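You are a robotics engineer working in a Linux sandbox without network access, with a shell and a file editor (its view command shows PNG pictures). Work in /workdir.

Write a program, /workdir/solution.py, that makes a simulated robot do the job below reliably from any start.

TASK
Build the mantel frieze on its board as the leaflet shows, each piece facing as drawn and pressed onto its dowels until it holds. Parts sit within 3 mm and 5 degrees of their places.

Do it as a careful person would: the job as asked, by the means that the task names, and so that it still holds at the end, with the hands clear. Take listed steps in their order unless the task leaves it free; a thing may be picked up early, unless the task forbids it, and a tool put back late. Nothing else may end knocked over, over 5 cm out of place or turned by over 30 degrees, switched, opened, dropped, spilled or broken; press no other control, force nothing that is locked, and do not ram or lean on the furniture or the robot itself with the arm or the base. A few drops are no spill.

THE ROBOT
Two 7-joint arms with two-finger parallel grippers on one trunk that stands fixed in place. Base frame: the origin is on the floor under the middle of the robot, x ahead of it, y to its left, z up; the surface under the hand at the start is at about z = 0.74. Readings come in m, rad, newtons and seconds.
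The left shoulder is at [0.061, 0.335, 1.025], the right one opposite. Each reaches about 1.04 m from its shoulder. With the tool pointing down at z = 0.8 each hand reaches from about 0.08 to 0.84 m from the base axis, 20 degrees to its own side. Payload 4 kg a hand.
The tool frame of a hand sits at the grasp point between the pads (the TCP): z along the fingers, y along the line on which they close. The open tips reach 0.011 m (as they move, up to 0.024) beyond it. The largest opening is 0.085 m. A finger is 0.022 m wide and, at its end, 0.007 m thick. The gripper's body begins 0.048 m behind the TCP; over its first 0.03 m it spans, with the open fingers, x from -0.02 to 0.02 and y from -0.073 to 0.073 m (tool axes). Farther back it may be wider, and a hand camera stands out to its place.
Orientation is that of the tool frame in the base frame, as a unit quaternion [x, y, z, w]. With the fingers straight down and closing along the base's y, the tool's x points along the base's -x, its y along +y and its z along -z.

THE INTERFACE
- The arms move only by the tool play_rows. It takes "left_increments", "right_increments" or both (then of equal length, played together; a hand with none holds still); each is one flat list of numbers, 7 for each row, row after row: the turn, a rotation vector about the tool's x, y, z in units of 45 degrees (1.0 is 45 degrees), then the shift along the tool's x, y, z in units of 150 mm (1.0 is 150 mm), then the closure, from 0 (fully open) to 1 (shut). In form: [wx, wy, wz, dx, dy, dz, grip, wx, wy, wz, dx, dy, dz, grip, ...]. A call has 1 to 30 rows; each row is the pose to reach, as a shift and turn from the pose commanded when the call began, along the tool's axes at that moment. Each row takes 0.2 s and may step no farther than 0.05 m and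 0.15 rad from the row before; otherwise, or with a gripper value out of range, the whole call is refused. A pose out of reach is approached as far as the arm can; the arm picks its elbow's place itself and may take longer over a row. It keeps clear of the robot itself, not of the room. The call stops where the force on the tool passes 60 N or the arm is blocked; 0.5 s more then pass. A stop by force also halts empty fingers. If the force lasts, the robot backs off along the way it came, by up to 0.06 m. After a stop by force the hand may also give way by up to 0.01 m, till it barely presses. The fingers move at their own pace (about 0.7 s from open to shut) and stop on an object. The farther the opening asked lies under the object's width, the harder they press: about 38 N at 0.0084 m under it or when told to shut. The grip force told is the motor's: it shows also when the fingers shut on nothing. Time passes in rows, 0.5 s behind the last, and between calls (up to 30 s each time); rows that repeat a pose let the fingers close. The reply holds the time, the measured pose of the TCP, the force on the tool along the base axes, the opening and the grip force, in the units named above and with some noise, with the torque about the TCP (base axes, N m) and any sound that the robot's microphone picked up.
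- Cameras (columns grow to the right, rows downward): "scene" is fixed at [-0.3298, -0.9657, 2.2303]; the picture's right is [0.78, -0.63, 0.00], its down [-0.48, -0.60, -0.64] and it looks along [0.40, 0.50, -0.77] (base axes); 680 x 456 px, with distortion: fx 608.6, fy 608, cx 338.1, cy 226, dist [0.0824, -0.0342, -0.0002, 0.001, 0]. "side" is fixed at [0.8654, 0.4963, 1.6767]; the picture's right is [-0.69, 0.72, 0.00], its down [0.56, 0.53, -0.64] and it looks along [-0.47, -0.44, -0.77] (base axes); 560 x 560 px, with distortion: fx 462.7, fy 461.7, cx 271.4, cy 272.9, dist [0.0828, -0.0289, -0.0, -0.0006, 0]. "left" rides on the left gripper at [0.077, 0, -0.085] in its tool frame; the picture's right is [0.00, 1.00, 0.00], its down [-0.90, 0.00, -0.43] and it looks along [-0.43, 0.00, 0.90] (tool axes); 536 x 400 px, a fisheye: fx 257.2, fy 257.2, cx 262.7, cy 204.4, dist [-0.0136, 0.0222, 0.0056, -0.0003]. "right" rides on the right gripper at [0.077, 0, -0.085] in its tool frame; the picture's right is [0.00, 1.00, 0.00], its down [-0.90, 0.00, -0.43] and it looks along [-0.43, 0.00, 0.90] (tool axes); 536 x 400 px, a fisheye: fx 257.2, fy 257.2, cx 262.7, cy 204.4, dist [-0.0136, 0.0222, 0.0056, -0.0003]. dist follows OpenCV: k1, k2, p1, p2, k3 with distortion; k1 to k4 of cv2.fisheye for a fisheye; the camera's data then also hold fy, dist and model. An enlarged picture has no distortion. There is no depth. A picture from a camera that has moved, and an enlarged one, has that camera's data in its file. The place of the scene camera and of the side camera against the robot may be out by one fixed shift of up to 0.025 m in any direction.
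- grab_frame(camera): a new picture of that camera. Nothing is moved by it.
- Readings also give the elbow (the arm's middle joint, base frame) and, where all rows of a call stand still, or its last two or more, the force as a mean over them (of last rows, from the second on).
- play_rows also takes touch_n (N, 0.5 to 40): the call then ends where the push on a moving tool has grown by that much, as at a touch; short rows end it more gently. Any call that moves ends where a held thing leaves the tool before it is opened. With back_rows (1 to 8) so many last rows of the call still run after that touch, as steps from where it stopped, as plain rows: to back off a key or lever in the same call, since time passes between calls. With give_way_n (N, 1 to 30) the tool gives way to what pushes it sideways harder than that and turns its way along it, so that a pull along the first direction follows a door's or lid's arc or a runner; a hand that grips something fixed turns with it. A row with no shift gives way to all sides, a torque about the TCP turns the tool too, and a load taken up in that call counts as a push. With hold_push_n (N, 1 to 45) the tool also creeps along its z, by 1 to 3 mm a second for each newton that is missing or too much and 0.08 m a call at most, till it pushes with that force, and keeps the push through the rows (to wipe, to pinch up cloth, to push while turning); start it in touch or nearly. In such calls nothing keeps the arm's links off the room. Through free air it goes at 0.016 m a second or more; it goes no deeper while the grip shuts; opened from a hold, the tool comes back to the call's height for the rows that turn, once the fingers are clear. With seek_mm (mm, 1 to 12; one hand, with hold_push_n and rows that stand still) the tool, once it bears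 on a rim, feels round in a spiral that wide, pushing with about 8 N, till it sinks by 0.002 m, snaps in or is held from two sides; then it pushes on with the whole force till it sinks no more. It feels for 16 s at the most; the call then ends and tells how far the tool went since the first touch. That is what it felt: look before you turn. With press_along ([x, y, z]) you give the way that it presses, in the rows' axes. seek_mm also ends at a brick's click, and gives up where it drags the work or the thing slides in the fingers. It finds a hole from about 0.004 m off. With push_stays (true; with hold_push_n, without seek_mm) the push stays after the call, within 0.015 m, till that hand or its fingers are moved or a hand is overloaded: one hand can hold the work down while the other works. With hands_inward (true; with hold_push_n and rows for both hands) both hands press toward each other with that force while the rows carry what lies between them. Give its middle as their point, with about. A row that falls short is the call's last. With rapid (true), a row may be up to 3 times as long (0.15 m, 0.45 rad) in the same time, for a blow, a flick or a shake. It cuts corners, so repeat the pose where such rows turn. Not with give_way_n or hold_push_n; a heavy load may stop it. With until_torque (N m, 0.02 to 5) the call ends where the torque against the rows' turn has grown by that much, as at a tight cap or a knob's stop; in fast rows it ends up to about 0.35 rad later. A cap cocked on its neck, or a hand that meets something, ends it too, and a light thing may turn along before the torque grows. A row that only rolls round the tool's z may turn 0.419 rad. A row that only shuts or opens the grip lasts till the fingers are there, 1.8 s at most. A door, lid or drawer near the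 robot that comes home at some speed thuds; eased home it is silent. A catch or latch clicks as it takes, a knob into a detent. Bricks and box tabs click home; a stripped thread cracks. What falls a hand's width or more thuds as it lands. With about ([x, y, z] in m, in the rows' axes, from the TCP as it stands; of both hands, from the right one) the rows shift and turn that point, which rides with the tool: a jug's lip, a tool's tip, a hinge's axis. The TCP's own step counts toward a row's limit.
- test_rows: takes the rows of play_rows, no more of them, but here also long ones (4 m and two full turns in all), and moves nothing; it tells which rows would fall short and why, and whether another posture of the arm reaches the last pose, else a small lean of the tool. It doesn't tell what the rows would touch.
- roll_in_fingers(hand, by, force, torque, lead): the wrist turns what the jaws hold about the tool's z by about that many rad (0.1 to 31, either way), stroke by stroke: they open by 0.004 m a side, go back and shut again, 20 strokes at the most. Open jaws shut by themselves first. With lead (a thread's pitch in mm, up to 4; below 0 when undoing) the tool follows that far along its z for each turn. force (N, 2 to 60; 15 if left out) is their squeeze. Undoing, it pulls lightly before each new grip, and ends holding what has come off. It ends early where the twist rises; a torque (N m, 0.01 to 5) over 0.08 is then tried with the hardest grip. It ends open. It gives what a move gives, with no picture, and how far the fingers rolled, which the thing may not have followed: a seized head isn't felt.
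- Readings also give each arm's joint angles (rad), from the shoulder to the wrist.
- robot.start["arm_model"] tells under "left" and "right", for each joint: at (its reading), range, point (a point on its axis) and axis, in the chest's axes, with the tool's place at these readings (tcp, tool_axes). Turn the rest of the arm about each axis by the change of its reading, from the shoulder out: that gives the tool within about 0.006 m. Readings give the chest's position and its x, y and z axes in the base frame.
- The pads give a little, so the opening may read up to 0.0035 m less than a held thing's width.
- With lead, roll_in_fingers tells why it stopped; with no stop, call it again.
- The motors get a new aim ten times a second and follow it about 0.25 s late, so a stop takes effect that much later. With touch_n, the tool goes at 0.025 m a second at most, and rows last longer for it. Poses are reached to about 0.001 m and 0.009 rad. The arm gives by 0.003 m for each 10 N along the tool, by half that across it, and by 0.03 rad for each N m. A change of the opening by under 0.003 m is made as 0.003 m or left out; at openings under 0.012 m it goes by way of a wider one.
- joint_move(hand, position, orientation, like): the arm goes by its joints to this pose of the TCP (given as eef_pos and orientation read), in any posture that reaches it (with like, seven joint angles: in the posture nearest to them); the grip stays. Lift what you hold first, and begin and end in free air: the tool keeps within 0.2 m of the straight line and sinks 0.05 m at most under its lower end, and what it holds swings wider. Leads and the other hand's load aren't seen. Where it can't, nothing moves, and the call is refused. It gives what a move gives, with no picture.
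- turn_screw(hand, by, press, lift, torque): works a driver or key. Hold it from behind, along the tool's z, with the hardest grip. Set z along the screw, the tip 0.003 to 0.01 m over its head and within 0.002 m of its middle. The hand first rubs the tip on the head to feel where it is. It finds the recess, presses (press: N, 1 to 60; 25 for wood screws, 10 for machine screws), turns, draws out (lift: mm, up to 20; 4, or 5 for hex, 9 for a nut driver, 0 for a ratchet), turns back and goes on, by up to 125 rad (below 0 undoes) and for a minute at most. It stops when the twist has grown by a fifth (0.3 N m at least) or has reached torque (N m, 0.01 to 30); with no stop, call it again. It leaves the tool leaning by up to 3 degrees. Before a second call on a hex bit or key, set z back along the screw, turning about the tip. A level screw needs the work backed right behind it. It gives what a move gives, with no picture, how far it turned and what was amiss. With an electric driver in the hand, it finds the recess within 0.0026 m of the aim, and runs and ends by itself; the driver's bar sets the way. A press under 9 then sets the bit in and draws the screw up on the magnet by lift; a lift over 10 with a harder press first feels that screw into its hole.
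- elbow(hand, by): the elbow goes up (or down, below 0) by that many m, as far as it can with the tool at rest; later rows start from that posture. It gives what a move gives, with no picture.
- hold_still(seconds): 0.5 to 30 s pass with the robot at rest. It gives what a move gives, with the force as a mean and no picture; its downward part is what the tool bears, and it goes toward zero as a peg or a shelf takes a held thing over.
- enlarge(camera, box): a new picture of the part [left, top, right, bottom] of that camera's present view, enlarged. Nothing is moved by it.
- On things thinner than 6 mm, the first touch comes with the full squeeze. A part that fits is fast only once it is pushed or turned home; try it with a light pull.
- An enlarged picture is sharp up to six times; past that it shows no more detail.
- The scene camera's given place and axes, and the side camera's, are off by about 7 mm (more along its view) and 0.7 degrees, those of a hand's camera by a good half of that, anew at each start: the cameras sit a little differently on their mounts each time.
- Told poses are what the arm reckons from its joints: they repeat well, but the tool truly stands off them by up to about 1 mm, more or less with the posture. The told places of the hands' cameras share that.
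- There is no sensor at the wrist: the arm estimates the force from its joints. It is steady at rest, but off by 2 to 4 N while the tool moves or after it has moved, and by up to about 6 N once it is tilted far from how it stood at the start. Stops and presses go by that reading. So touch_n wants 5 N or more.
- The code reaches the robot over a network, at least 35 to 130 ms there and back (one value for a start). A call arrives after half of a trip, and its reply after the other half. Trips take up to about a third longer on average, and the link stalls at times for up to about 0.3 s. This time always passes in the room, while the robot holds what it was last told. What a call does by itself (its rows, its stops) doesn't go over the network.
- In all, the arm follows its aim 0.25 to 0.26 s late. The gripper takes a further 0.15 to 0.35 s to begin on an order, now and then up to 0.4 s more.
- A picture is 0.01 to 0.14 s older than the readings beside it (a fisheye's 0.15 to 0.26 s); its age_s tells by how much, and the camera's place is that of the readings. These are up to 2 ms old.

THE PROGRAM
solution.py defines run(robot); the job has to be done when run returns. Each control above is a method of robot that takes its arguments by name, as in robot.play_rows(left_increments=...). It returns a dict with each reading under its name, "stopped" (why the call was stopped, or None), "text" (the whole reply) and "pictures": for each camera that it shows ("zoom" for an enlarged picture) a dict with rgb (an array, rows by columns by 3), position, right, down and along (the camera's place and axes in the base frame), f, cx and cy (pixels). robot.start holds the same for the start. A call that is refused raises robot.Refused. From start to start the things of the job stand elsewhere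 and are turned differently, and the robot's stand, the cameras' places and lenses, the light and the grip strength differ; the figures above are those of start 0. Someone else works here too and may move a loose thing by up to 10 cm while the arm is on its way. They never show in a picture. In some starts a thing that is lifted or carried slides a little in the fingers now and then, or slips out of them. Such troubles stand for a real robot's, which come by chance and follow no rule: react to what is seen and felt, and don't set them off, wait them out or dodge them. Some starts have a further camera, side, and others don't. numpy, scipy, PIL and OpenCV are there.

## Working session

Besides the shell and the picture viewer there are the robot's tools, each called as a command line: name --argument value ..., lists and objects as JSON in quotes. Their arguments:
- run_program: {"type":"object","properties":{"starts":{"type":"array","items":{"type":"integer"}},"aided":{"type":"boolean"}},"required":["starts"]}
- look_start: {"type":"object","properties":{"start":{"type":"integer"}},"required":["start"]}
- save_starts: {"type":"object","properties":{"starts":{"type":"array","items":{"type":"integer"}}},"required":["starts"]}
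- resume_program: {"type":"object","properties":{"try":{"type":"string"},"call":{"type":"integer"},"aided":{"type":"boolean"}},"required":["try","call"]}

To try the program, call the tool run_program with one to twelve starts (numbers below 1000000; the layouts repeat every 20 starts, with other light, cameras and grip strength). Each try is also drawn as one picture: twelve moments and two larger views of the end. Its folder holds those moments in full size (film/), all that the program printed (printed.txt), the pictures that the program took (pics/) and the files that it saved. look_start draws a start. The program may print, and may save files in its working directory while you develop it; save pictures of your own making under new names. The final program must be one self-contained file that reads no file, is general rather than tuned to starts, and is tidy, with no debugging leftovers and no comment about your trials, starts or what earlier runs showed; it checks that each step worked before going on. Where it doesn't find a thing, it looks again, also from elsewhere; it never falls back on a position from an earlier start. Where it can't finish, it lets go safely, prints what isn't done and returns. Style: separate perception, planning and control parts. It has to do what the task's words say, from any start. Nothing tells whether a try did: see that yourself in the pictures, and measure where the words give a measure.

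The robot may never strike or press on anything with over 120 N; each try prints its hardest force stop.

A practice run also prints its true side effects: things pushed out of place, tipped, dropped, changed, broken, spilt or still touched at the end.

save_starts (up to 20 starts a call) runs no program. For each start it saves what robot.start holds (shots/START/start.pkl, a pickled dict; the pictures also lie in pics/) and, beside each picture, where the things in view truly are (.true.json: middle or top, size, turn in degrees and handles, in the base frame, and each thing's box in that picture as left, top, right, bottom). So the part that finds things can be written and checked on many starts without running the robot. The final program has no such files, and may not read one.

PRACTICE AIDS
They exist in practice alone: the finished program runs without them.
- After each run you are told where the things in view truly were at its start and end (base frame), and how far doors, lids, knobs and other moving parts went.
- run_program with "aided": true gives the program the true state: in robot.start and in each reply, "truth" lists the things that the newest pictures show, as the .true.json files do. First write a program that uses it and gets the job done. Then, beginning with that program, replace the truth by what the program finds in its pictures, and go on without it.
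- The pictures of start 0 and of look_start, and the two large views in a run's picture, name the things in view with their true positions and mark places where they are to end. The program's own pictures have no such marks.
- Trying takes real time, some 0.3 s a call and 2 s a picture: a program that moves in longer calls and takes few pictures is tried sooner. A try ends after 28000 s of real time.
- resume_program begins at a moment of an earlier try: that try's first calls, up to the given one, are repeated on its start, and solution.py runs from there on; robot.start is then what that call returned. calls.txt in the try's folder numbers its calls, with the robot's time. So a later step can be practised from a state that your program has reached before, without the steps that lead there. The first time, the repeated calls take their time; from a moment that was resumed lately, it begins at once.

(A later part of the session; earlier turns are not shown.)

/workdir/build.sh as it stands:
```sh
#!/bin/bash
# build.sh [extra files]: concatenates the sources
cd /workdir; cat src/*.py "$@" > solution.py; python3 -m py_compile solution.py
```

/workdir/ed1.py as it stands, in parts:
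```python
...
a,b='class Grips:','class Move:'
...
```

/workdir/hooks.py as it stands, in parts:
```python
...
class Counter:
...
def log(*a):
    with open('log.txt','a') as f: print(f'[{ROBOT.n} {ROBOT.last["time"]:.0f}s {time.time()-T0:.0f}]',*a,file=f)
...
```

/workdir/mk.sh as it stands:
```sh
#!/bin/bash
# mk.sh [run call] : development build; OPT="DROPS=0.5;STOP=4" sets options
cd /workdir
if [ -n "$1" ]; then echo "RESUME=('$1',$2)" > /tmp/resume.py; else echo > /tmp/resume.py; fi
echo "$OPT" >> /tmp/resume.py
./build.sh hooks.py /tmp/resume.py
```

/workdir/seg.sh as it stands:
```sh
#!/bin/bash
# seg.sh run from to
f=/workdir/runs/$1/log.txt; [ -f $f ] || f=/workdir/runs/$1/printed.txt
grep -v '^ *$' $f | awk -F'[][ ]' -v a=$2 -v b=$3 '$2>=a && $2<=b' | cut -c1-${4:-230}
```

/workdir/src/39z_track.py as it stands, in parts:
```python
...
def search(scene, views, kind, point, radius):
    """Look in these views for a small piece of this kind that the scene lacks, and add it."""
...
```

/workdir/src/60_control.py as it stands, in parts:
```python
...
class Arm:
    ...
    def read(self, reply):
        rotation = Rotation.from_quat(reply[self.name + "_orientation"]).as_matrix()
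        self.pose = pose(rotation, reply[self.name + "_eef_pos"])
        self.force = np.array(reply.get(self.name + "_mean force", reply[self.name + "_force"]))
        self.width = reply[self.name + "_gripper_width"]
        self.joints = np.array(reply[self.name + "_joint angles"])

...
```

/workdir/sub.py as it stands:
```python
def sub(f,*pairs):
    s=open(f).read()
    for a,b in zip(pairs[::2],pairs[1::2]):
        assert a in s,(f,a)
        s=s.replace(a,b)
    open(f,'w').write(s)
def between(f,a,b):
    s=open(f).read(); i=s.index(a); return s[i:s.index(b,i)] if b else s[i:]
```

```bash
cd /workdir && grep -B7 "tall block slipped out" runs/053_start150/log.txt | cut -c1-200 | grep -v -E "refresh|checkpoint"; echo; ./seg.sh 053_start142 280 385 220
```

```text
[538 1002s 764]   release 
[542 1007s 774] MOVE tall block right w48 tilt 50/40 to [ 0.537 -0.333  0.74 ] stage q [-0.824  0.946 -1.133]
[544 1014s 777] track True 0.99 -0.3 -0.1 0.4 0.1 0.1 -0.0
[548 1020s 780]   picked w48.1 [-2.   0.9 -1.1]
[549 1023s 782]    ! stopped in row 9 (right hand): the held thing left the tool; the commanded pose is now the measured one None
[549 1023s 782] SETBACK the tall block slipped out of the fingers [56.2, 0.0]
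--
[615 1139s 869]   push True right tilt 0 z0 816.8  817.1:-1,1,5 816.9:-2,-0,12 816.8:-5,0,19 815.7:-6,-1,24
[617 1143s 877] MOVE tall block right w48 tilt 40/50 to [ 0.582 -0.408  0.74 ] stage q [-0.56   0.579 -0.529]
[620 1154s 882] track True 1.00 -0.7 -0.1 1.0 -0.0 0.0 -0.0
[624 1161s 884]   picked w48.1 [-1.1  2.   2.7]
[625 1163s 885]    ! stopped in row 7 (right hand): the held thing left the tool; the commanded pose is now the measured one None
[625 1163s 885] SETBACK the tall block slipped out of the fingers [56.2, 26.3]
--
[680 1268s 957]   release 
[684 1274s 962] MOVE tall block right w48 tilt 10/10 to [0.711 0.01  0.759] slot q [0.127 0.93  0.155]
[687 1283s 965] track True 0.89 0.5 0.0 0.3 -0.0 0.0 0.0
[691 1290s 967]   picked w48.1 [-0.2 -0.7  0.8]
[692 1292s 969]    ! stopped in row 10 (right hand): the held thing left the tool; the commanded pose is now the measured one None
[692 1292s 969] SETBACK the tall block slipped out of the fingers [56.2, 33.3]
--
[780 1466s 1094] MOVE tall block right w48 tilt 50/40 to [0.582 0.312 0.74 ] stage q [0.11  0.871 0.351]
[783 1477s 1098] track True 0.94 -0.5 0.0 0.1 0.0 0.1 -0.0
[787 1484s 1101]   picked w48.1 [-0.7  1.5  2.2]
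[790 1491s 1107]   held 0.97 slide -0.3 -0.0 0.2 0.1 1.3 0.1 | at -129.3 182.1 15.4 0.6 -0.8 90.0 | 
[792 1493s 1108]    ! stopped in row 4 (right hand): the held thing left the tool; the commanded pose is now the measured one None
[792 1493s 1108] SETBACK the tall block slipped out of the fingers [56.2, 37.4]

[282 569s 453] track True 0.65 -0.6 1.9 -0.0 0.1 0.0 -0.0
[286 577s 458]   picked w13.9 [ 0.1 -0.6 -1.2]
[291 587s 470]   held 0.68 slide -3.1 -0.0 -1.0 -0.1 -0.3 -0.1 | at -2.7 4.0 31.1 0.2 0.1 0.4 |  B 0.5 -0.5 -0.1 0.0 0.0 -0.0 B 0.5 -0.4 -0.1 0.0 0.0 0.0
[295 591s 475]   held 0.71 slide 0.6 -0.0 -0.9 -0.1 -0.1 -0.0 | at -1.9 -0.4 10.7 0.2 0.2 -0.1 |  B 0.4 -0.4 0.1 0.1 -0.0 0.0 B 0.4 -0.5 0.0 -0.1 -0.1 0.0
[298 593s 479]   held 0.73 slide -0.0 0.1 0.7 -0.1 0.2 -0.0 | at -0.2 -0.3 10.4 -0.5 0.3 -0.1 |  B 0.6 -0.4 -0.1 0.1 -0.0 0.0 B 0.4 -0.5 -0.0 -0.1 -0.0 0.0
[300 596s 481]   slide   793.1:-0,1,4
[302 596s 484]   held 0.74 slide -0.2 0.2 -1.6 0.0 -0.6 -0.3 | at -0.3 0.3 2.8 0.5 -0.3 0.1 |  B 0.5 -0.5 0.2 0.0 -0.0 0.1 B 0.4 -0.4 0.1 -0.1 -0.0 -0.0
[305 598s 487]   held 0.73 slide 0.4 -0.2 1.5 -0.1 0.5 0.1 | at -0.1 -0.0 6.8 -0.0 -0.3 -0.0 |  B 0.5 -0.3 0.2 0.0 -0.0 0.0 B 0.2 -0.3 0.0 -0.1 0.0 -0.0
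[305 598s 488]   board rise 0.4
[308 600s 492]   held 0.73 slide -0.1 -0.0 0.1 -0.1 -0.0 0.1 | at 0.3 -0.2 10.6 -0.1 0.2 0.1 |  B 0.5 -0.3 0.1 0.1 -0.0 0.0 B 0.3 -0.3 -0.0 -0.1 -0.0 -0.0
[310 603s 495]   slide   792.8:-0,-0,5
[312 603s 497]   held 0.75 slide -0.5 0.3 -1.5 -0.0 -0.4 -0.1 | at -0.1 0.6 2.7 0.6 -0.1 0.2 |  B 0.5 -0.4 -0.0 0.1 0.0 0.1 B 0.2 -0.3 0.1 -0.1 -0.0 -0.1
[315 605s 501]   held 0.74 slide -0.0 0.0 -0.2 -0.1 -0.0 -0.0 | at -0.3 0.8 7.8 0.7 -0.1 0.2 |  B 0.4 -0.4 0.1 0.0 -0.0 0.0 B 0.3 -0.2 0.0 -0.1 -0.0 -0.0
[315 605s 501]   board rise 0.3
[318 607s 505]   held 0.73 slide 0.1 -0.2 1.5 -0.1 0.4 0.1 | at -0.3 -0.2 9.4 -0.5 0.2 -0.2 |  B 0.3 -0.1 0.0 0.0 -0.0 0.1 B 0.2 -0.1 -0.0 -0.0 -0.0 0.0
[321 609s 508]   held 0.72 slide 0.3 0.0 -0.1 -0.0 0.2 -0.1 | at 0.5 -0.7 11.1 -0.3 -0.2 0.0 |  B 0.3 -0.1 -0.0 0.1 -0.0 0.0 B 0.3 -0.1 -0.0 -0.1 -0.0 -0.0
[323 612s 511]   slide   793.2:-0,2,5
[325 612s 513]   held 0.74 slide -0.2 0.2 -1.8 -0.0 -1.0 -0.2 | at -0.2 0.4 3.4 0.8 -0.2 0.2 |  B 0.2 -0.3 0.4 0.0 -0.0 0.1 B 0.3 -0.2 0.1 -0.1 -0.0 -0.0
[328 614s 517]   held 0.73 slide 0.1 -0.2 1.4 -0.2 0.4 0.2 | at -0.2 0.1 7.5 0.2 -0.1 0.1 |  B 0.3 -0.3 0.1 0.0 -0.0 0.1 B 0.3 -0.2 -0.0 -0.1 -0.0 -0.0
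[328 614s 517]   board rise 0.3
[331 616s 520]   held 0.73 slide 0.1 -0.1 0.5 -0.1 0.2 0.1 | at 0.6 -0.1 10.3 0.0 -0.1 0.0 |  B 0.3 -0.2 -0.0 0.1 -0.0 0.0 B 0.3 -0.2 0.1 -0.1 -0.0 -0.0
[334 618s 524]   held 0.72 slide 0.3 -0.0 0.1 0.0 0.2 0.0 | at -0.7 -0.1 10.6 -0.1 0.4 0.0 |  B 0.4 -0.5 0.2 0.0 -0.0 0.0 B 0.3 -0.2 0.1 -0.1 -0.0 -0.0
[336 622s 526]   slide   792.8:-1,-2,4
[338 622s 528]   held 0.75 slide -0.5 0.2 -1.4 0.0 -0.7 -0.1 | at -0.0 0.2 2.6 0.5 -0.2 0.1 |  B 0.4 -0.4 0.1 0.0 -0.0 0.1 B 0.2 -0.3 0.1 -0.1 -0.0 -0.0
[341 623s 532]   held 0.75 slide -0.1 -0.2 1.3 -0.2 0.4 0.2 | at -0.0 0.3 6.1 0.1 -0.1 -0.0 |  B 0.5 -0.1 -0.0 0.0 -0.0 0.0 B 0.3 -0.2 0.0 -0.1 -0.0 -0.0
[341 623s 532]   board rise 0.1
[341 623s 532] SETBACK the dark band does not go onto its dowels [13.9, 0.0]
[347 640s 542]    ! stopped in row 10 (left hand): touch None
[347 640s 542]   release 
[353 655s 550] refresh [0, 0, 1, 4, 1, 4, 1] dark0(0.497,0.312,-60) 0.79
[353 655s 550] == checkpoint dark band
[355 659s 554] refresh [0, 0, 1, 4, 1, 4, 1] dark0(0.497,0.311,-60) 0.81
[359 674s 560] profile dark0(0.497,0.312,-60) 0.81 share 1.00
[359 674s 560] holes 355 True dark0(0.497,0.312,-60) 0.81 was dark0(0.497,0.312,-60) 0.81
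[359 674s 561] MOVE dark band left w14 tilt 0/0 to [ 0.509 -0.05   0.758] slot q [ 0.826  0.478 -0.241]
[362 683s 568] track True 0.51 0.0 0.0 0.3 0.0 0.0 -0.3
[366 690s 571]   picked w13.9 [ 1.  -0.1 -0.9]
[371 701s 581]   held 0.68 slide 0.7 0.0 1.7 -0.1 -0.1 -0.0 | at -2.3 0.7 30.0 -0.4 0.1 -0.2 |  B 0.4 -0.3 0.1 -0.0 -0.0 0.1 B 0.6 -0.0 -0.2 -0.0 -0.0 0.0
[375 705s 585]   held 0.76 slide -0.4 0.0 -0.5 -0.0 -0.2 -0.1 | at -2.5 0.1 11.8 0.0 0.0 -0.1 |  B 0.6 0.0 0.1 -0.1 -0.0 0.1 B 0.4 -0.2 0.0 -0.1 -0.0 0.0
[378 707s 589]   held 0.76 slide 0.3 -0.1 0.6 -0.1 0.1 0.0 | at 0.2 -0.2 10.3 0.2 0.0 -0.2 |  B 0.3 -0.1 0.1 -0.1 -0.0 0.0 B 0.4 -0.2 0.1 -0.1 0.0 -0.0
[379 710s 590]    ! stopped in row 4 (left hand): touch None
[379 710s 590]   slide   795.7:-1,1,7
[381 710s 593]   held 0.76 slide -0.2 0.1 -0.8 -0.1 0.3 0.0 | at 0.1 -0.0 1.6 0.0 -0.3 0.1 |  B 0.8 -0.1 0.1 -0.1 -0.0 0.1 B 0.6 -0.4 0.1 -0.1 -0.0 -0.0
[381 710s 593]   release 
```

```bash
cd /workdir && python3 - <<'E'
import glob,re,collections
n=collections.Counter(); s=collections.Counter(); per=collections.Counter()
for f in sorted(glob.glob('runs/04[458]*/log.txt')+glob.glob('runs/05[123]*/log.txt')):
    L=open(f).read().split('\n'); key=None
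    sl=[]
    k=0
    for l in L:
        m=re.search(r'MOVE (\w+).*? (left|right) w(\d+) tilt (\d+)/(\d+).*(slot|stage)',l)
        if m: key=(m[1],m[3],'tilted' if max(int(m[4]),int(m[5]))>35 else 'level',m[6])
        if 'picked' in l and key: n[key]+=1; k+=1
        if re.search('SETBACK.*slipped',l) and key: s[key]+=1; sl.append((k,key[0][:4]))
    if sl: print(f[5:17],k,sl)
for k in sorted(n): print(k,n[k],s[k],f'{s[k]/n[k]:.2f}')
E
```

```text
044_start82/ 24 [(2, 'groo')]
044_start84/ 23 [(3, 'groo'), (8, 'dark')]
044_start85/ 26 [(23, 'tall')]
044_start89/ 33 [(1, 'groo'), (8, 'dark'), (13, 'toot'), (29, 'tall')]
044_start90/ 29 [(1, 'groo'), (4, 'groo'), (16, 'roun'), (26, 'tall')]
045_start100 24 [(2, 'groo')]
045_start102 24 [(21, 'tall')]
045_start94/ 27 [(8, 'rose'), (22, 'tall')]
045_start95/ 25 [(7, 'rose'), (10, 'toot'), (10, 'toot'), (16, 'tall'), (19, 'tall')]
045_start96/ 27 [(1, 'groo'), (22, 'tall'), (24, 'tall')]
045_start97/ 23 [(2, 'groo')]
045_start99/ 28 [(21, 'tall')]
048_start109 26 [(15, 'tall'), (23, 'tall')]
048_start113 28 [(26, 'corn'), (27, 'corn'), (27, 'corn')]
048_start115 28 [(5, 'groo'), (20, 'tall'), (25, 'corn'), (26, 'corn')]
051_start117 25 [(4, 'groo'), (13, 'toot'), (17, 'tall')]
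051_start118 25 [(3, 'groo'), (4, 'groo')]
051_start122 24 [(3, 'groo')]
051_start126 28 [(14, 'toot'), (23, 'tall'), (25, 'tall')]
052_start131 27 [(11, 'toot'), (19, 'tall')]
052_start132 23 [(8, 'dark')]
052_start133 32 [(1, 'groo'), (1, 'groo'), (3, 'groo'), (24, 'tall'), (26, 'tall')]
052_start134 22 [(15, 'tall')]
052_start135 23 [(8, 'dark')]
052_start138 23 [(3, 'groo')]
053_start139 28 [(12, 'toot')]
053_start142 26 [(23, 'tall')]
053_start143 23 [(3, 'groo'), (22, 'corn'), (22, 'corn')]
053_start145 27 [(12, 'toot'), (14, 'toot'), (18, 'tall')]
053_start150 33 [(14, 'roun'), (17, 'tall'), (21, 'tall'), (25, 'tall'), (30, 'tall')]
('cornice', '30', 'level', 'slot') 71 7 0.10
('cornice', '30', 'tilted', 'slot') 4 0 0.00
('dark', '14', 'level', 'slot') 75 4 0.05
('grooved', '48', 'level', 'slot') 270 16 0.06
('grooved', '48', 'level', 'stage') 9 1 0.11
('grooved', '70', 'level', 'slot') 25 1 0.04
('grooved', '70', 'level', 'stage') 6 0 0.00
('grooved', '70', 'tilted', 'stage') 2 0 0.00
('rosette', '42', 'level', 'slot') 221 2 0.01
('rounded', '16', 'level', 'slot') 72 2 0.03
('tall', '14', 'tilted', 'stage') 2 0 0.00
('tall', '34', 'level', 'stage') 13 0 0.00
('tall', '48', 'level', 'slot') 294 8 0.03
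('tall', '48', 'level', 'stage') 69 1 0.01
('tall', '48', 'tilted', 'stage') 297 17 0.06
('toothed', '23', 'level', 'stage') 8 2 0.25
('toothed', '23', 'tilted', 'stage') 3 0 0.00
('toothed', '48', 'level', 'slot') 307 7 0.02
('toothed', '48', 'level', 'stage') 8 0 0.00
```

```bash
cd /workdir && python3 - <<'E'
import glob,re,collections
for f in sorted(glob.glob('runs/04[458]*/log.txt')+glob.glob('runs/05[123]*/log.txt')):
    L=open(f).read().split('\n'); kind=None
    for i,l in enumerate(L):
        m=re.search(r'MOVE (\w+)',l)
        if m: kind=m[1]
        if 'board rise' in l:
            j=max(k for k in range(i) if '  slide' in L[k] and 'held' not in L[k])
            at=re.search(r'\| at (.*?) \|',L[j+1])
            print(f[5:17],kind,L[j][L[j].index('slide'):][:70],'| at',at and at[1])
E
```

```text
044_start80/ tall slide STUCK  789.1:-4,-4,12 789.1:-2,-2,10 788.9:-1,-2,9 | at -0.5 0.2 5.5 0.1 0.9 -0.2
044_start85/ toothed slide STUCK  788.6:-2,1,18 788.5:-1,1,18 788.4:-1,2,18 | at 0.0 -0.2 6.2 -0.2 0.2 0.1
044_start86/ tall slide STUCK  789.4:-5,-2,10 789.4:-4,-1,9 789.3:-5,-1,9 | at 0.1 0.2 6.5 -0.2 -0.3 -0.0
044_start86/ tall slide STUCK  794.1:-4,1,9 793.9:-4,1,8 793.7:-4,1,8 | at -0.4 -0.3 4.2 -0.2 0.3 0.1
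044_start88/ tall slide STUCK  790.7:-3,2,11 790.6:0,2,8 790.5:-2,2,8 | at 0.2 0.3 6.4 0.1 -0.1 -0.0
044_start88/ tall slide STUCK  788.6:-1,-2,10 788.4:1,-1,8 788.3:-0,-2,9 | at -0.1 0.2 5.1 -0.2 0.5 0.1
044_start89/ toothed slide STUCK  786.5:-6,-3,14 786.4:-5,-2,14 786.4:-5,-2,14 | at -0.4 -0.2 4.9 0.2 3.0 -0.2
044_start90/ grooved slide STUCK  786.7:-4,3,10 786.7:-2,3,10 786.6:-3,2,10 | at -0.1 0.3 3.9 -0.4 0.1 0.2
044_start90/ toothed slide STUCK  786.8:-4,-3,9 786.8:-4,-2,9 786.7:-4,-2,10 | at 0.3 0.3 6.6 0.3 -0.3 -0.0
044_start90/ rounded slide STUCK  799.7:-4,-3,9 799.4:-3,-2,8 799.4:-3,-2,8 | at 0.3 0.2 6.3 -0.0 -0.0 -0.0
045_start100 tall slide STUCK  792.4:-4,-1,11 792.3:-3,-0,10 792.3:-3,-0,10 | at -0.4 -0.3 4.7 -0.2 0.1 0.1
045_start101 toothed slide STUCK  792.3:-7,1,10 792.3:-5,2,9 792.2:-5,2,10 | at 0.8 0.6 7.0 0.1 -1.8 -0.2
045_start101 toothed slide STUCK  792.3:-2,-1,12 792.1:-3,2,11 792.0:-2,0,11 | at -0.1 -0.2 5.5 -0.0 0.3 -0.1
045_start101 toothed slide STUCK  789.5:-5,-4,7 789.3:-2,-1,6 789.2:-2,-1,6 | at -0.9 -0.1 4.7 -0.1 0.1 -0.2
045_start101 toothed slide STUCK  789.3:-3,0,6 789.3:-3,0,6 789.2:-2,0,6 | at -1.0 0.7 5.0 0.1 1.3 0.1
045_start101 toothed slide STUCK  790.3:-4,1,4 790.3:-4,1,3 790.3:-4,1,3 | at -0.7 2.0 6.1 0.5 -0.2 0.1
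045_start101 toothed slide STUCK  790.2:-8,-1,7 790.0:-6,0,5 789.7:-6,0,5 | at -1.1 0.6 5.2 -0.1 1.8 0.1
045_start102 toothed slide STUCK  786.9:-2,-1,11 786.7:-2,-2,11 786.6:-2,-2,11 | at 0.3 -0.2 6.3 0.1 -0.5 -0.1
045_start103 toothed slide STUCK  791.6:1,-0,-0 790.7:0,-2,9 790.6:-0,-2,11 | at 1.0 0.9 7.9 0.2 0.2 0.2
045_start92/ rosette slide STUCK  788.4:-3,4,12 788.2:-0,2,8 788.0:-1,3,9 | at 0.2 0.4 6.3 0.3 -0.5 0.6
045_start94/ toothed slide STUCK  787.9:-5,-0,14 787.6:-4,2,14 787.5:-3,2,14 | at 0.2 -0.3 5.6 -0.0 -0.3 -0.1
045_start94/ toothed slide STUCK  789.1:-4,0,10 789.1:-3,1,10 789.0:-4,0,10 | at 0.3 0.1 5.4 0.0 -0.8 -0.2
045_start95/ toothed slide STUCK  787.2:-2,-0,2 787.0:-6,-2,14 786.8:-6,-1,14 | at 0.2 -0.2 5.8 -0.1 -0.5 0.1
045_start96/ toothed slide STUCK  787.4:0,0,2 787.2:-4,0,15 787.1:-4,2,15 | at -0.2 0.2 5.3 0.1 -0.6 -0.0
045_start96/ toothed slide STUCK  787.2:-1,-1,2 787.0:-5,-0,15 786.9:-5,-0,15 | at 0.2 -0.0 6.4 0.2 -0.2 -0.1
045_start96/ toothed slide STUCK  787.1:-4,-2,13 787.0:-3,-1,11 787.0:-4,-2,14 | at 0.6 0.5 6.7 0.1 -0.6 -0.2
045_start96/ tall slide STUCK  791.4:-5,2,13 791.3:-4,0,10 791.2:-5,0,12 | at 0.3 0.4 6.9 0.0 -0.0 0.1
045_start97/ toothed slide STUCK  786.6:-4,-2,16 786.6:-3,-2,16 786.5:-3,-2,16 | at 0.3 -0.4 6.5 -0.1 -0.2 -0.1
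045_start98/ toothed slide STUCK  786.2:-7,-1,14 786.0:-3,-2,13 785.9:-5,-2,13 | at 0.3 0.4 6.5 -0.1 -0.1 -0.1
045_start98/ toothed slide STUCK  786.2:-4,-2,12 786.1:-3,-0,12 786.0:-3,0,10 | at 0.0 -0.1 5.2 0.0 -0.7 0.2
045_start99/ tall slide STUCK  791.7:-2,-5,12 791.7:-1,-3,11 791.6:-2,-4,10 | at -0.1 0.2 6.2 0.0 -0.3 -0.2
045_start99/ tall slide STUCK  791.6:-2,-2,13 791.3:-0,-0,10 791.1:-1,-2,12 | at -0.6 0.2 6.6 0.2 -0.2 -0.1
045_start99/ tall slide STUCK  791.6:-3,2,13 791.5:-3,1,10 791.5:-3,1,10 | at 0.2 0.2 6.4 -0.1 0.1 0.1
048_start105 tall slide STUCK  790.8:-3,-4,9 790.8:-2,-3,8 790.7:-2,-3,8 | at -0.6 -0.2 5.2 0.1 0.9 0.0
048_start107 rosette slide STUCK  789.3:-2,5,13 788.8:-1,4,8 788.3:-1,4,8 | at 0.6 0.2 7.5 0.5 -0.0 -0.3
048_start107 rosette slide STUCK  788.4:-3,4,12 788.3:-1,4,8 788.2:-1,4,9 | at 0.6 0.6 7.4 0.5 -0.2 0.2
048_start107 rosette slide STUCK  789.4:-1,1,0 789.2:-4,4,9 788.9:-3,4,9 | at 0.2 -0.3 7.9 0.4 -0.2 0.2
048_start107 rosette slide STUCK  788.0:-3,5,14 788.0:-2,4,9 787.9:-2,4,9 | at 0.6 0.6 7.3 0.0 -0.2 0.2
048_start109 tall slide STUCK  791.3:-0,2,-0 791.3:-3,0,9 791.0:-2,-2,8 | at -0.1 -0.0 5.7 0.2 0.4 0.1
048_start110 toothed slide STUCK  786.8:-4,-2,11 786.7:-2,-0,9 786.7:-4,-2,10 | at 0.2 0.2 6.4 -0.1 -0.3 0.1
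048_start112 tall slide STUCK  793.1:-2,-3,9 793.0:0,-1,8 792.9:-1,-3,9 | at -0.0 0.3 6.3 -0.0 0.2 -0.1
048_start114 tall slide STUCK  791.4:-3,-1,9 791.4:-2,1,9 791.3:-3,0,10 | at -0.1 0.2 6.0 -0.2 0.3 0.0
048_start114 tall slide STUCK  789.8:-3,-3,13 789.8:-1,-1,11 789.7:-1,-1,11 | at -0.4 -0.1 5.2 0.2 0.3 0.1
048_start114 cornice slide STUCK  816.6:1,-2,5 816.5:0,-2,5 816.5:-1,-3,5 | at 0.4 0.4 5.9 0.0 -0.4 -0.0
051_start116 grooved slide STUCK  788.2:-3,2,8 788.2:-1,1,7 788.1:-2,2,7 | at -0.2 0.4 4.3 -0.3 -0.0 -0.4
051_start116 toothed slide STUCK  787.4:-5,2,13 787.0:-4,1,13 786.9:-3,0,14 | at -0.1 0.2 5.2 -0.2 -1.3 -0.1
051_start117 toothed slide STUCK  786.2:-6,-4,13 786.4:-5,-4,12 786.4:-5,-4,12 | at 0.5 0.1 6.2 0.3 -0.6 -0.2
051_start117 toothed slide STUCK  788.0:-4,1,8 787.9:-2,1,7 787.8:-3,1,7 | at -0.6 -0.1 4.6 0.2 2.1 -0.0
051_start117 tall slide STUCK  794.0:-4,-2,7 794.0:-4,-1,6 793.9:-3,-1,6 | at -0.6 0.1 5.8 0.4 0.2 0.1
051_start119 grooved slide STUCK  787.6:-5,3,13 787.6:-4,2,13 787.5:-5,3,13 | at 0.3 -0.2 6.0 -0.3 -0.2 -0.4
051_start122 rounded slide STUCK  797.4:-3,6,12 797.3:-3,5,10 797.3:-3,6,10 | at 0.7 -0.2 7.5 0.3 0.0 -0.0
051_start123 rosette slide   785.4:-3,2,11 | at 1.4 1.3 2.4 0.9 -0.2 -0.2
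051_start123 tall slide STUCK  791.2:-4,2,13 786.1:1,1,-1 | at 1.1 0.4 3.4 0.4 0.5 0.2
051_start124 grooved slide STUCK  789.0:-2,1,10 788.9:-2,1,8 788.9:-2,1,9 | at 0.2 -0.1 6.0 -0.2 0.3 -0.3
051_start124 rounded slide STUCK  797.6:-2,3,11 797.5:-2,2,10 797.5:-1,3,10 | at 0.3 0.5 6.3 0.1 0.3 0.1
051_start125 grooved slide STUCK  783.8:-2,4,8 783.7:-1,4,7 783.6:-1,4,7 | at -0.2 0.5 4.4 0.1 -0.0 0.3
051_start125 grooved slide STUCK  783.9:-3,4,9 783.9:-1,3,7 783.9:-2,3,8 | at -0.2 0.4 5.2 0.1 -0.0 -0.2
051_start125 tall slide STUCK  791.4:-3,-2,11 791.3:-3,-2,10 791.3:-3,-2,10 | at -0.5 -0.1 4.5 0.0 0.3 -0.0
051_start126 rosette slide STUCK  788.2:-4,4,13 782.9:0,4,7 | at 0.5 -0.3 4.4 -0.2 -0.0 -0.2
051_start126 tall slide STUCK  788.2:-4,-2,10 788.2:-2,-1,9 788.1:-4,-2,10 | at 0.1 0.2 6.5 -0.1 0.2 0.0
052_start127 toothed slide STUCK  787.5:-4,-1,16 787.3:-5,-2,17 787.3:-6,-0,17 | at 0.2 -0.3 6.4 -0.1 -0.0 0.0
052_start127 toothed slide STUCK  787.3:-4,-1,13 787.3:-4,-0,12 787.2:-5,-1,12 | at 0.4 0.2 6.5 0.1 -0.0 -0.1
052_start129 toothed slide STUCK  789.7:-3,-2,10 789.6:-3,-2,10 789.6:-3,-2,10 | at 0.0 0.4 6.2 -0.1 3.4 -0.2
052_start129 tall slide STUCK  793.3:0,-1,2 793.3:-2,-2,9 793.2:-0,-1,8 | at 0.2 0.5 6.7 0.1 -3.0 0.0
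052_start130 toothed slide STUCK  789.4:-4,-2,8 789.3:-4,-2,8 789.3:-3,-2,8 | at 0.7 0.2 7.1 0.2 -0.9 0.0
052_start130 tall slide STUCK  791.9:-4,-1,10 791.8:-3,1,8 791.7:-4,0,8 | at -0.2 0.1 6.3 -0.0 0.2 -0.4
052_start133 rosette slide STUCK  787.0:-4,1,12 786.9:-3,2,12 786.7:-4,2,13 | at 0.1 -0.0 5.3 6.3 3.7 0.1
052_start133 tall slide STUCK  791.5:-4,-1,10 791.5:-2,1,10 791.4:-4,-1,10 | at 0.1 0.2 6.3 -0.0 0.3 -0.0
052_start133 tall slide STUCK  789.3:-4,1,12 789.2:-4,1,11 789.2:-3,2,10 | at -0.2 0.1 6.2 -0.2 0.1 -0.2
052_start135 rosette slide STUCK  788.8:-4,4,14 788.7:-4,4,11 788.4:-4,4,11 | at 0.4 0.2 7.0 -0.1 -0.4 0.3
052_start135 toothed slide STUCK  786.9:-5,-2,15 786.7:-2,-1,13 786.7:-3,-3,14 | at 0.4 0.5 6.4 -0.0 -0.3 -0.0
052_start135 tall slide STUCK  789.0:-4,0,10 788.8:-2,2,9 788.7:-4,0,10 | at 0.2 0.5 6.6 0.2 0.4 -0.1
052_start136 rosette slide STUCK  789.6:-5,5,11 789.5:-2,2,9 789.3:-4,4,9 | at 0.1 0.6 5.6 1.4 -1.0 0.1
052_start136 toothed slide STUCK  787.3:-7,-5,11 787.3:-7,-3,11 787.2:-6,-4,11 | at -0.7 -0.2 4.8 0.2 3.3 -0.2
052_start137 toothed slide STUCK  788.7:-7,-4,10 788.6:-5,-2,10 788.5:-5,-2,10 | at 0.3 0.4 6.6 0.1 -1.6 0.0
052_start137 toothed slide STUCK  788.7:-5,-3,11 788.7:-3,-1,10 788.6:-4,-3,9 | at 0.3 0.3 6.4 0.1 -0.1 -0.1
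052_start137 tall slide STUCK  794.3:-3,-3,9 794.3:-1,-1,6 794.2:-2,-2,7 | at 0.2 0.1 6.5 0.1 0.9 -0.1
053_start139 tall slide STUCK  794.0:-2,1,3 793.9:-4,1,14 793.7:-3,0,11 | at -0.2 0.5 5.2 0.3 0.2 0.1
053_start141 toothed slide STUCK  792.6:-7,-2,11 792.5:-5,-1,11 792.3:-5,0,10 | at 0.4 -0.2 6.5 -0.1 -1.4 0.0
053_start141 tall slide STUCK  789.5:-4,-2,7 789.4:-2,-1,6 789.4:-3,-2,6 | at -0.0 0.2 6.4 -0.0 -0.1 -0.1
053_start142 dark slide   793.1:-0,1,4 | at -0.3 0.3 2.8 0.5 -0.3 0.1
053_start142 dark slide   792.8:-0,-0,5 | at -0.1 0.6 2.7 0.6 -0.1 0.2
053_start142 dark slide   793.2:-0,2,5 | at -0.2 0.4 3.4 0.8 -0.2 0.2
053_start142 dark slide   792.8:-1,-2,4 | at -0.0 0.2 2.6 0.5 -0.2 0.1
053_start142 toothed slide STUCK  787.6:-3,-2,12 787.6:-2,-1,10 787.5:-2,-2,10 | at -0.2 -0.2 5.5 0.1 -0.4 0.2
053_start142 rounded slide STUCK  797.4:-1,4,9 797.4:-1,4,9 797.4:0,3,9 | at -0.3 0.9 5.6 0.3 -0.1 -0.0
053_start143 toothed slide STUCK  787.3:-2,1,1 787.1:-6,2,16 786.9:-5,2,16 | at 0.1 -0.2 5.1 -0.0 -0.6 -0.3
053_start145 tall slide STUCK  791.1:-1,2,13 791.0:-1,2,12 791.0:-1,2,12 | at -0.5 -0.2 4.7 0.0 -0.1 0.1
053_start146 toothed slide STUCK  787.9:-5,-0,9 787.9:-3,1,8 787.9:-5,-1,9 | at 0.8 0.3 6.8 0.2 -0.3 -0.3
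053_start148 toothed slide STUCK  789.4:-5,-2,9 788.4:-5,-2,8 788.4:-5,-1,9 | at 0.8 0.6 6.8 -0.0 -1.2 -0.0
053_start148 toothed slide STUCK  788.4:-4,-4,12 788.3:-3,-3,10 788.3:-3,-3,10 | at 0.1 -0.2 4.9 0.1 0.3 -0.4
053_start148 toothed slide STUCK  788.5:-4,-3,11 788.5:-3,-0,9 788.5:-4,-2,10 | at 0.4 0.3 6.4 0.0 0.4 -0.4
053_start149 toothed slide STUCK  788.2:-5,-6,9 788.1:-3,-4,9 788.1:-4,-4,9 | at 0.4 -0.2 5.8 -0.2 -1.1 0.2
053_start149 tall slide STUCK  789.3:-3,-3,9 789.3:-1,-0,7 789.2:-2,-2,7 | at 0.1 0.2 6.4 0.0 0.2 -0.1
```

```bash
cd /workdir && cat src/00_head.py; awk 'length>110{print FILENAME": "FNR}' src/*.py; ./build.sh; wc -l solution.py; python3 - <<'E'
import ast,re,collections
s=open('/workdir/solution.py').read(); t=ast.parse(s)
names=[]
for n in ast.walk(t):
    if isinstance(n,(ast.FunctionDef,ast.ClassDef)): names.append(n.name)
    elif isinstance(n,ast.Name) and isinstance(n.ctx,ast.Store): names.append(n.id)
    elif isinstance(n,ast.Attribute) and isinstance(n.ctx,ast.Store): names.append(n.attr)
    elif isinstance(n,ast.alias): names.append((n.asname or n.name).split('.')[0])
    elif isinstance(n,ast.arg): names.append(n.arg)
used=collections.Counter()
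for n in ast.walk(t):
    if isinstance(n,ast.Name) and isinstance(n.ctx,ast.Load): used[n.id]+=1
    elif isinstance(n,ast.Attribute) and isinstance(n.ctx,ast.Load): used[n.attr]+=1
print('unused',sorted({n for n in names if not used[n]}))
print([ (i+1,l.strip()[:100]) for i,l in enumerate(s.split('\n')) if re.search(r'\b(open\(|pickle|trial|tried|runs?\b.*showed|debug|TODO|start \d|truth|print\()',l)])
E
grep -n "#" solution.py | grep -v "====" | cut -c1-170 | awk -F'#' '{print $2}' | head -120
```

```text
"""Builds the mantel frieze on its board.

The hand cameras survey the table and are calibrated on the board's dowels.  Then, in the
leaflet's order, each piece is identified from close by, picked up (by way of a new grip or the
other hand if need be), sighted over its dowels, slid onto them and pressed until it snaps home.
After a setback the hands are emptied, the piece is looked for, and the work goes on.

Parts: geometry; the kit and the scene; perception; planning; control; the job.
"""

import itertools

import cv2
import numpy as np
from numpy.lib.stride_tricks import sliding_window_view
from scipy.optimize import least_squares
from scipy.spatial import ConvexHull
from scipy.spatial.transform import Rotation


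2804 solution.py
unused ['_', '__init__']
[(2794, 'print(f"While clearing the hands: {setback}.")'), (2800, 'print(job.build())'), (2803, 'print(f"Not finished: {reason}. Still to be fitted: {missing}.")')]
 Geometry: poses are 4 x 4 matrices, lengths are in metres
 point, direction, two face normals, is a crease
 The kit and the leaflet (sizes in mm).  The board's frame lies in the middle of its face,
 x toward the cornice, y along the frieze, z up.  A piece's frame lies in its underside,
 between its dowel holes, and is parallel to the board's when the piece is in its place.
 the board lies loose between four fences
 of the underside of a piece that is pressed home
 the cap has no seam
 rounded: it only shows in outline
 axes to close the fingers on, with costs
 where to press it home
 (low, high) corners; the first is gripped
 along x, the side that is clear of neighbours when it goes on
 upright comes first
 from this x on, its top is flat
 The robot's trunk in the base frame, and the hand in its tool frame.
 links
 body
 plug
 camera
 bracket
 wrist
 The scene: what is believed to be where
 its place on the board, once it sits there
 pressed home
 identified from close by
 it has fallen, and does not rest flat on the table
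 (frame, box) round the leaflet's stand, if it was seen
 (frame, boxes) where a load has met something unknown
 something has moved, and it is not known where to
 Perception, part 1: pictures, and fitting a shape's edges to them
 what is brighter than this has lost its colour, and is taken for pale wood
 (pose, Convex, margin)
 Perception, part 2: the board by its dowels, and the cameras' true places on the hands
 mm a pixel, in a patch of the picture laid onto the board's face
 side, chamfer, top, shade round the foot
 a dowel is worth many edge points
 Perception, part 3: the table, the board and the leaflet's stand, from high up
 Perception, part 4: loose pieces
 Perception, part 5: a piece that has fallen, and may lie on anything at any angle
 share of a shape's edges that a picture has to bear out
 the same, where nothing else speaks for the pose
 a piece may lean on what seems to be this near
 what a wrong guess scores
 Perception, part 6: keeping the scene up to date
 Planning, part 1: what an arm can reach, and paths
 of the upper arm: through the upright, the shoulder's joints would flip
 a little past the joint's stop: the elbow makes up for that
 Planning, part 2: grips, and the moves that bring a piece to its place
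 the fingers open this much wider than the piece
 every grip must also be in reach this far up
 along the tool: from where a hand comes in to take over from the other
 the most that a gripping hand may lean
 from the camera, past the fingers
 gaps: under the fingertips
 the tool's pose in the piece's frame; the width gripped
 the other hand's move
 (arm, tool pose) that did not work
 Control, part 1: the arms, through the robot's calls
 a picture may also defeat the arithmetic
 the piece in the fingers; the tool's pose in its frame
 the board's pose as this arm reckons it
 a piece has been heard to snap home
 Rows count from the pose that the robot commands; the reading tells a part of how that has drifted.
 the picture has the finer attitude, the arm the truer position
 Control, part 2: moving about, and looking
 the camera's x and y; yaw, pitch
 in the camera's frame
 yaw, pitch; y on the board
 of the line of sight to a strip's end or side
 shut fingers would hide the middle of the picture
 two strips side by side may have been taken for one
 whatever is done next may shift it
 Control, part 3: handling one piece
 in the camera's frame
 a piece that has dropped onto its dowels stands lower than this
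 a piece comes down this much farther from its neighbours
 by this much the hand gives way to each newton from the side
 The job
 steps for one piece
 where a piece was last taken or left
 the piece in work
 in a row
```

```bash
cd /workdir && python3 - <<'E'
from sub import *
sub('src/00_head.py','''After a setback the hands are emptied, the piece is looked for, and the work goes on.
''','''After a setback the hands are emptied, the piece is looked for, and the work goes on.  A last
look checks every piece against its place.
''')
E
OPT="PATIENCE=16" ./mk.sh
```

```text
(no output)
```

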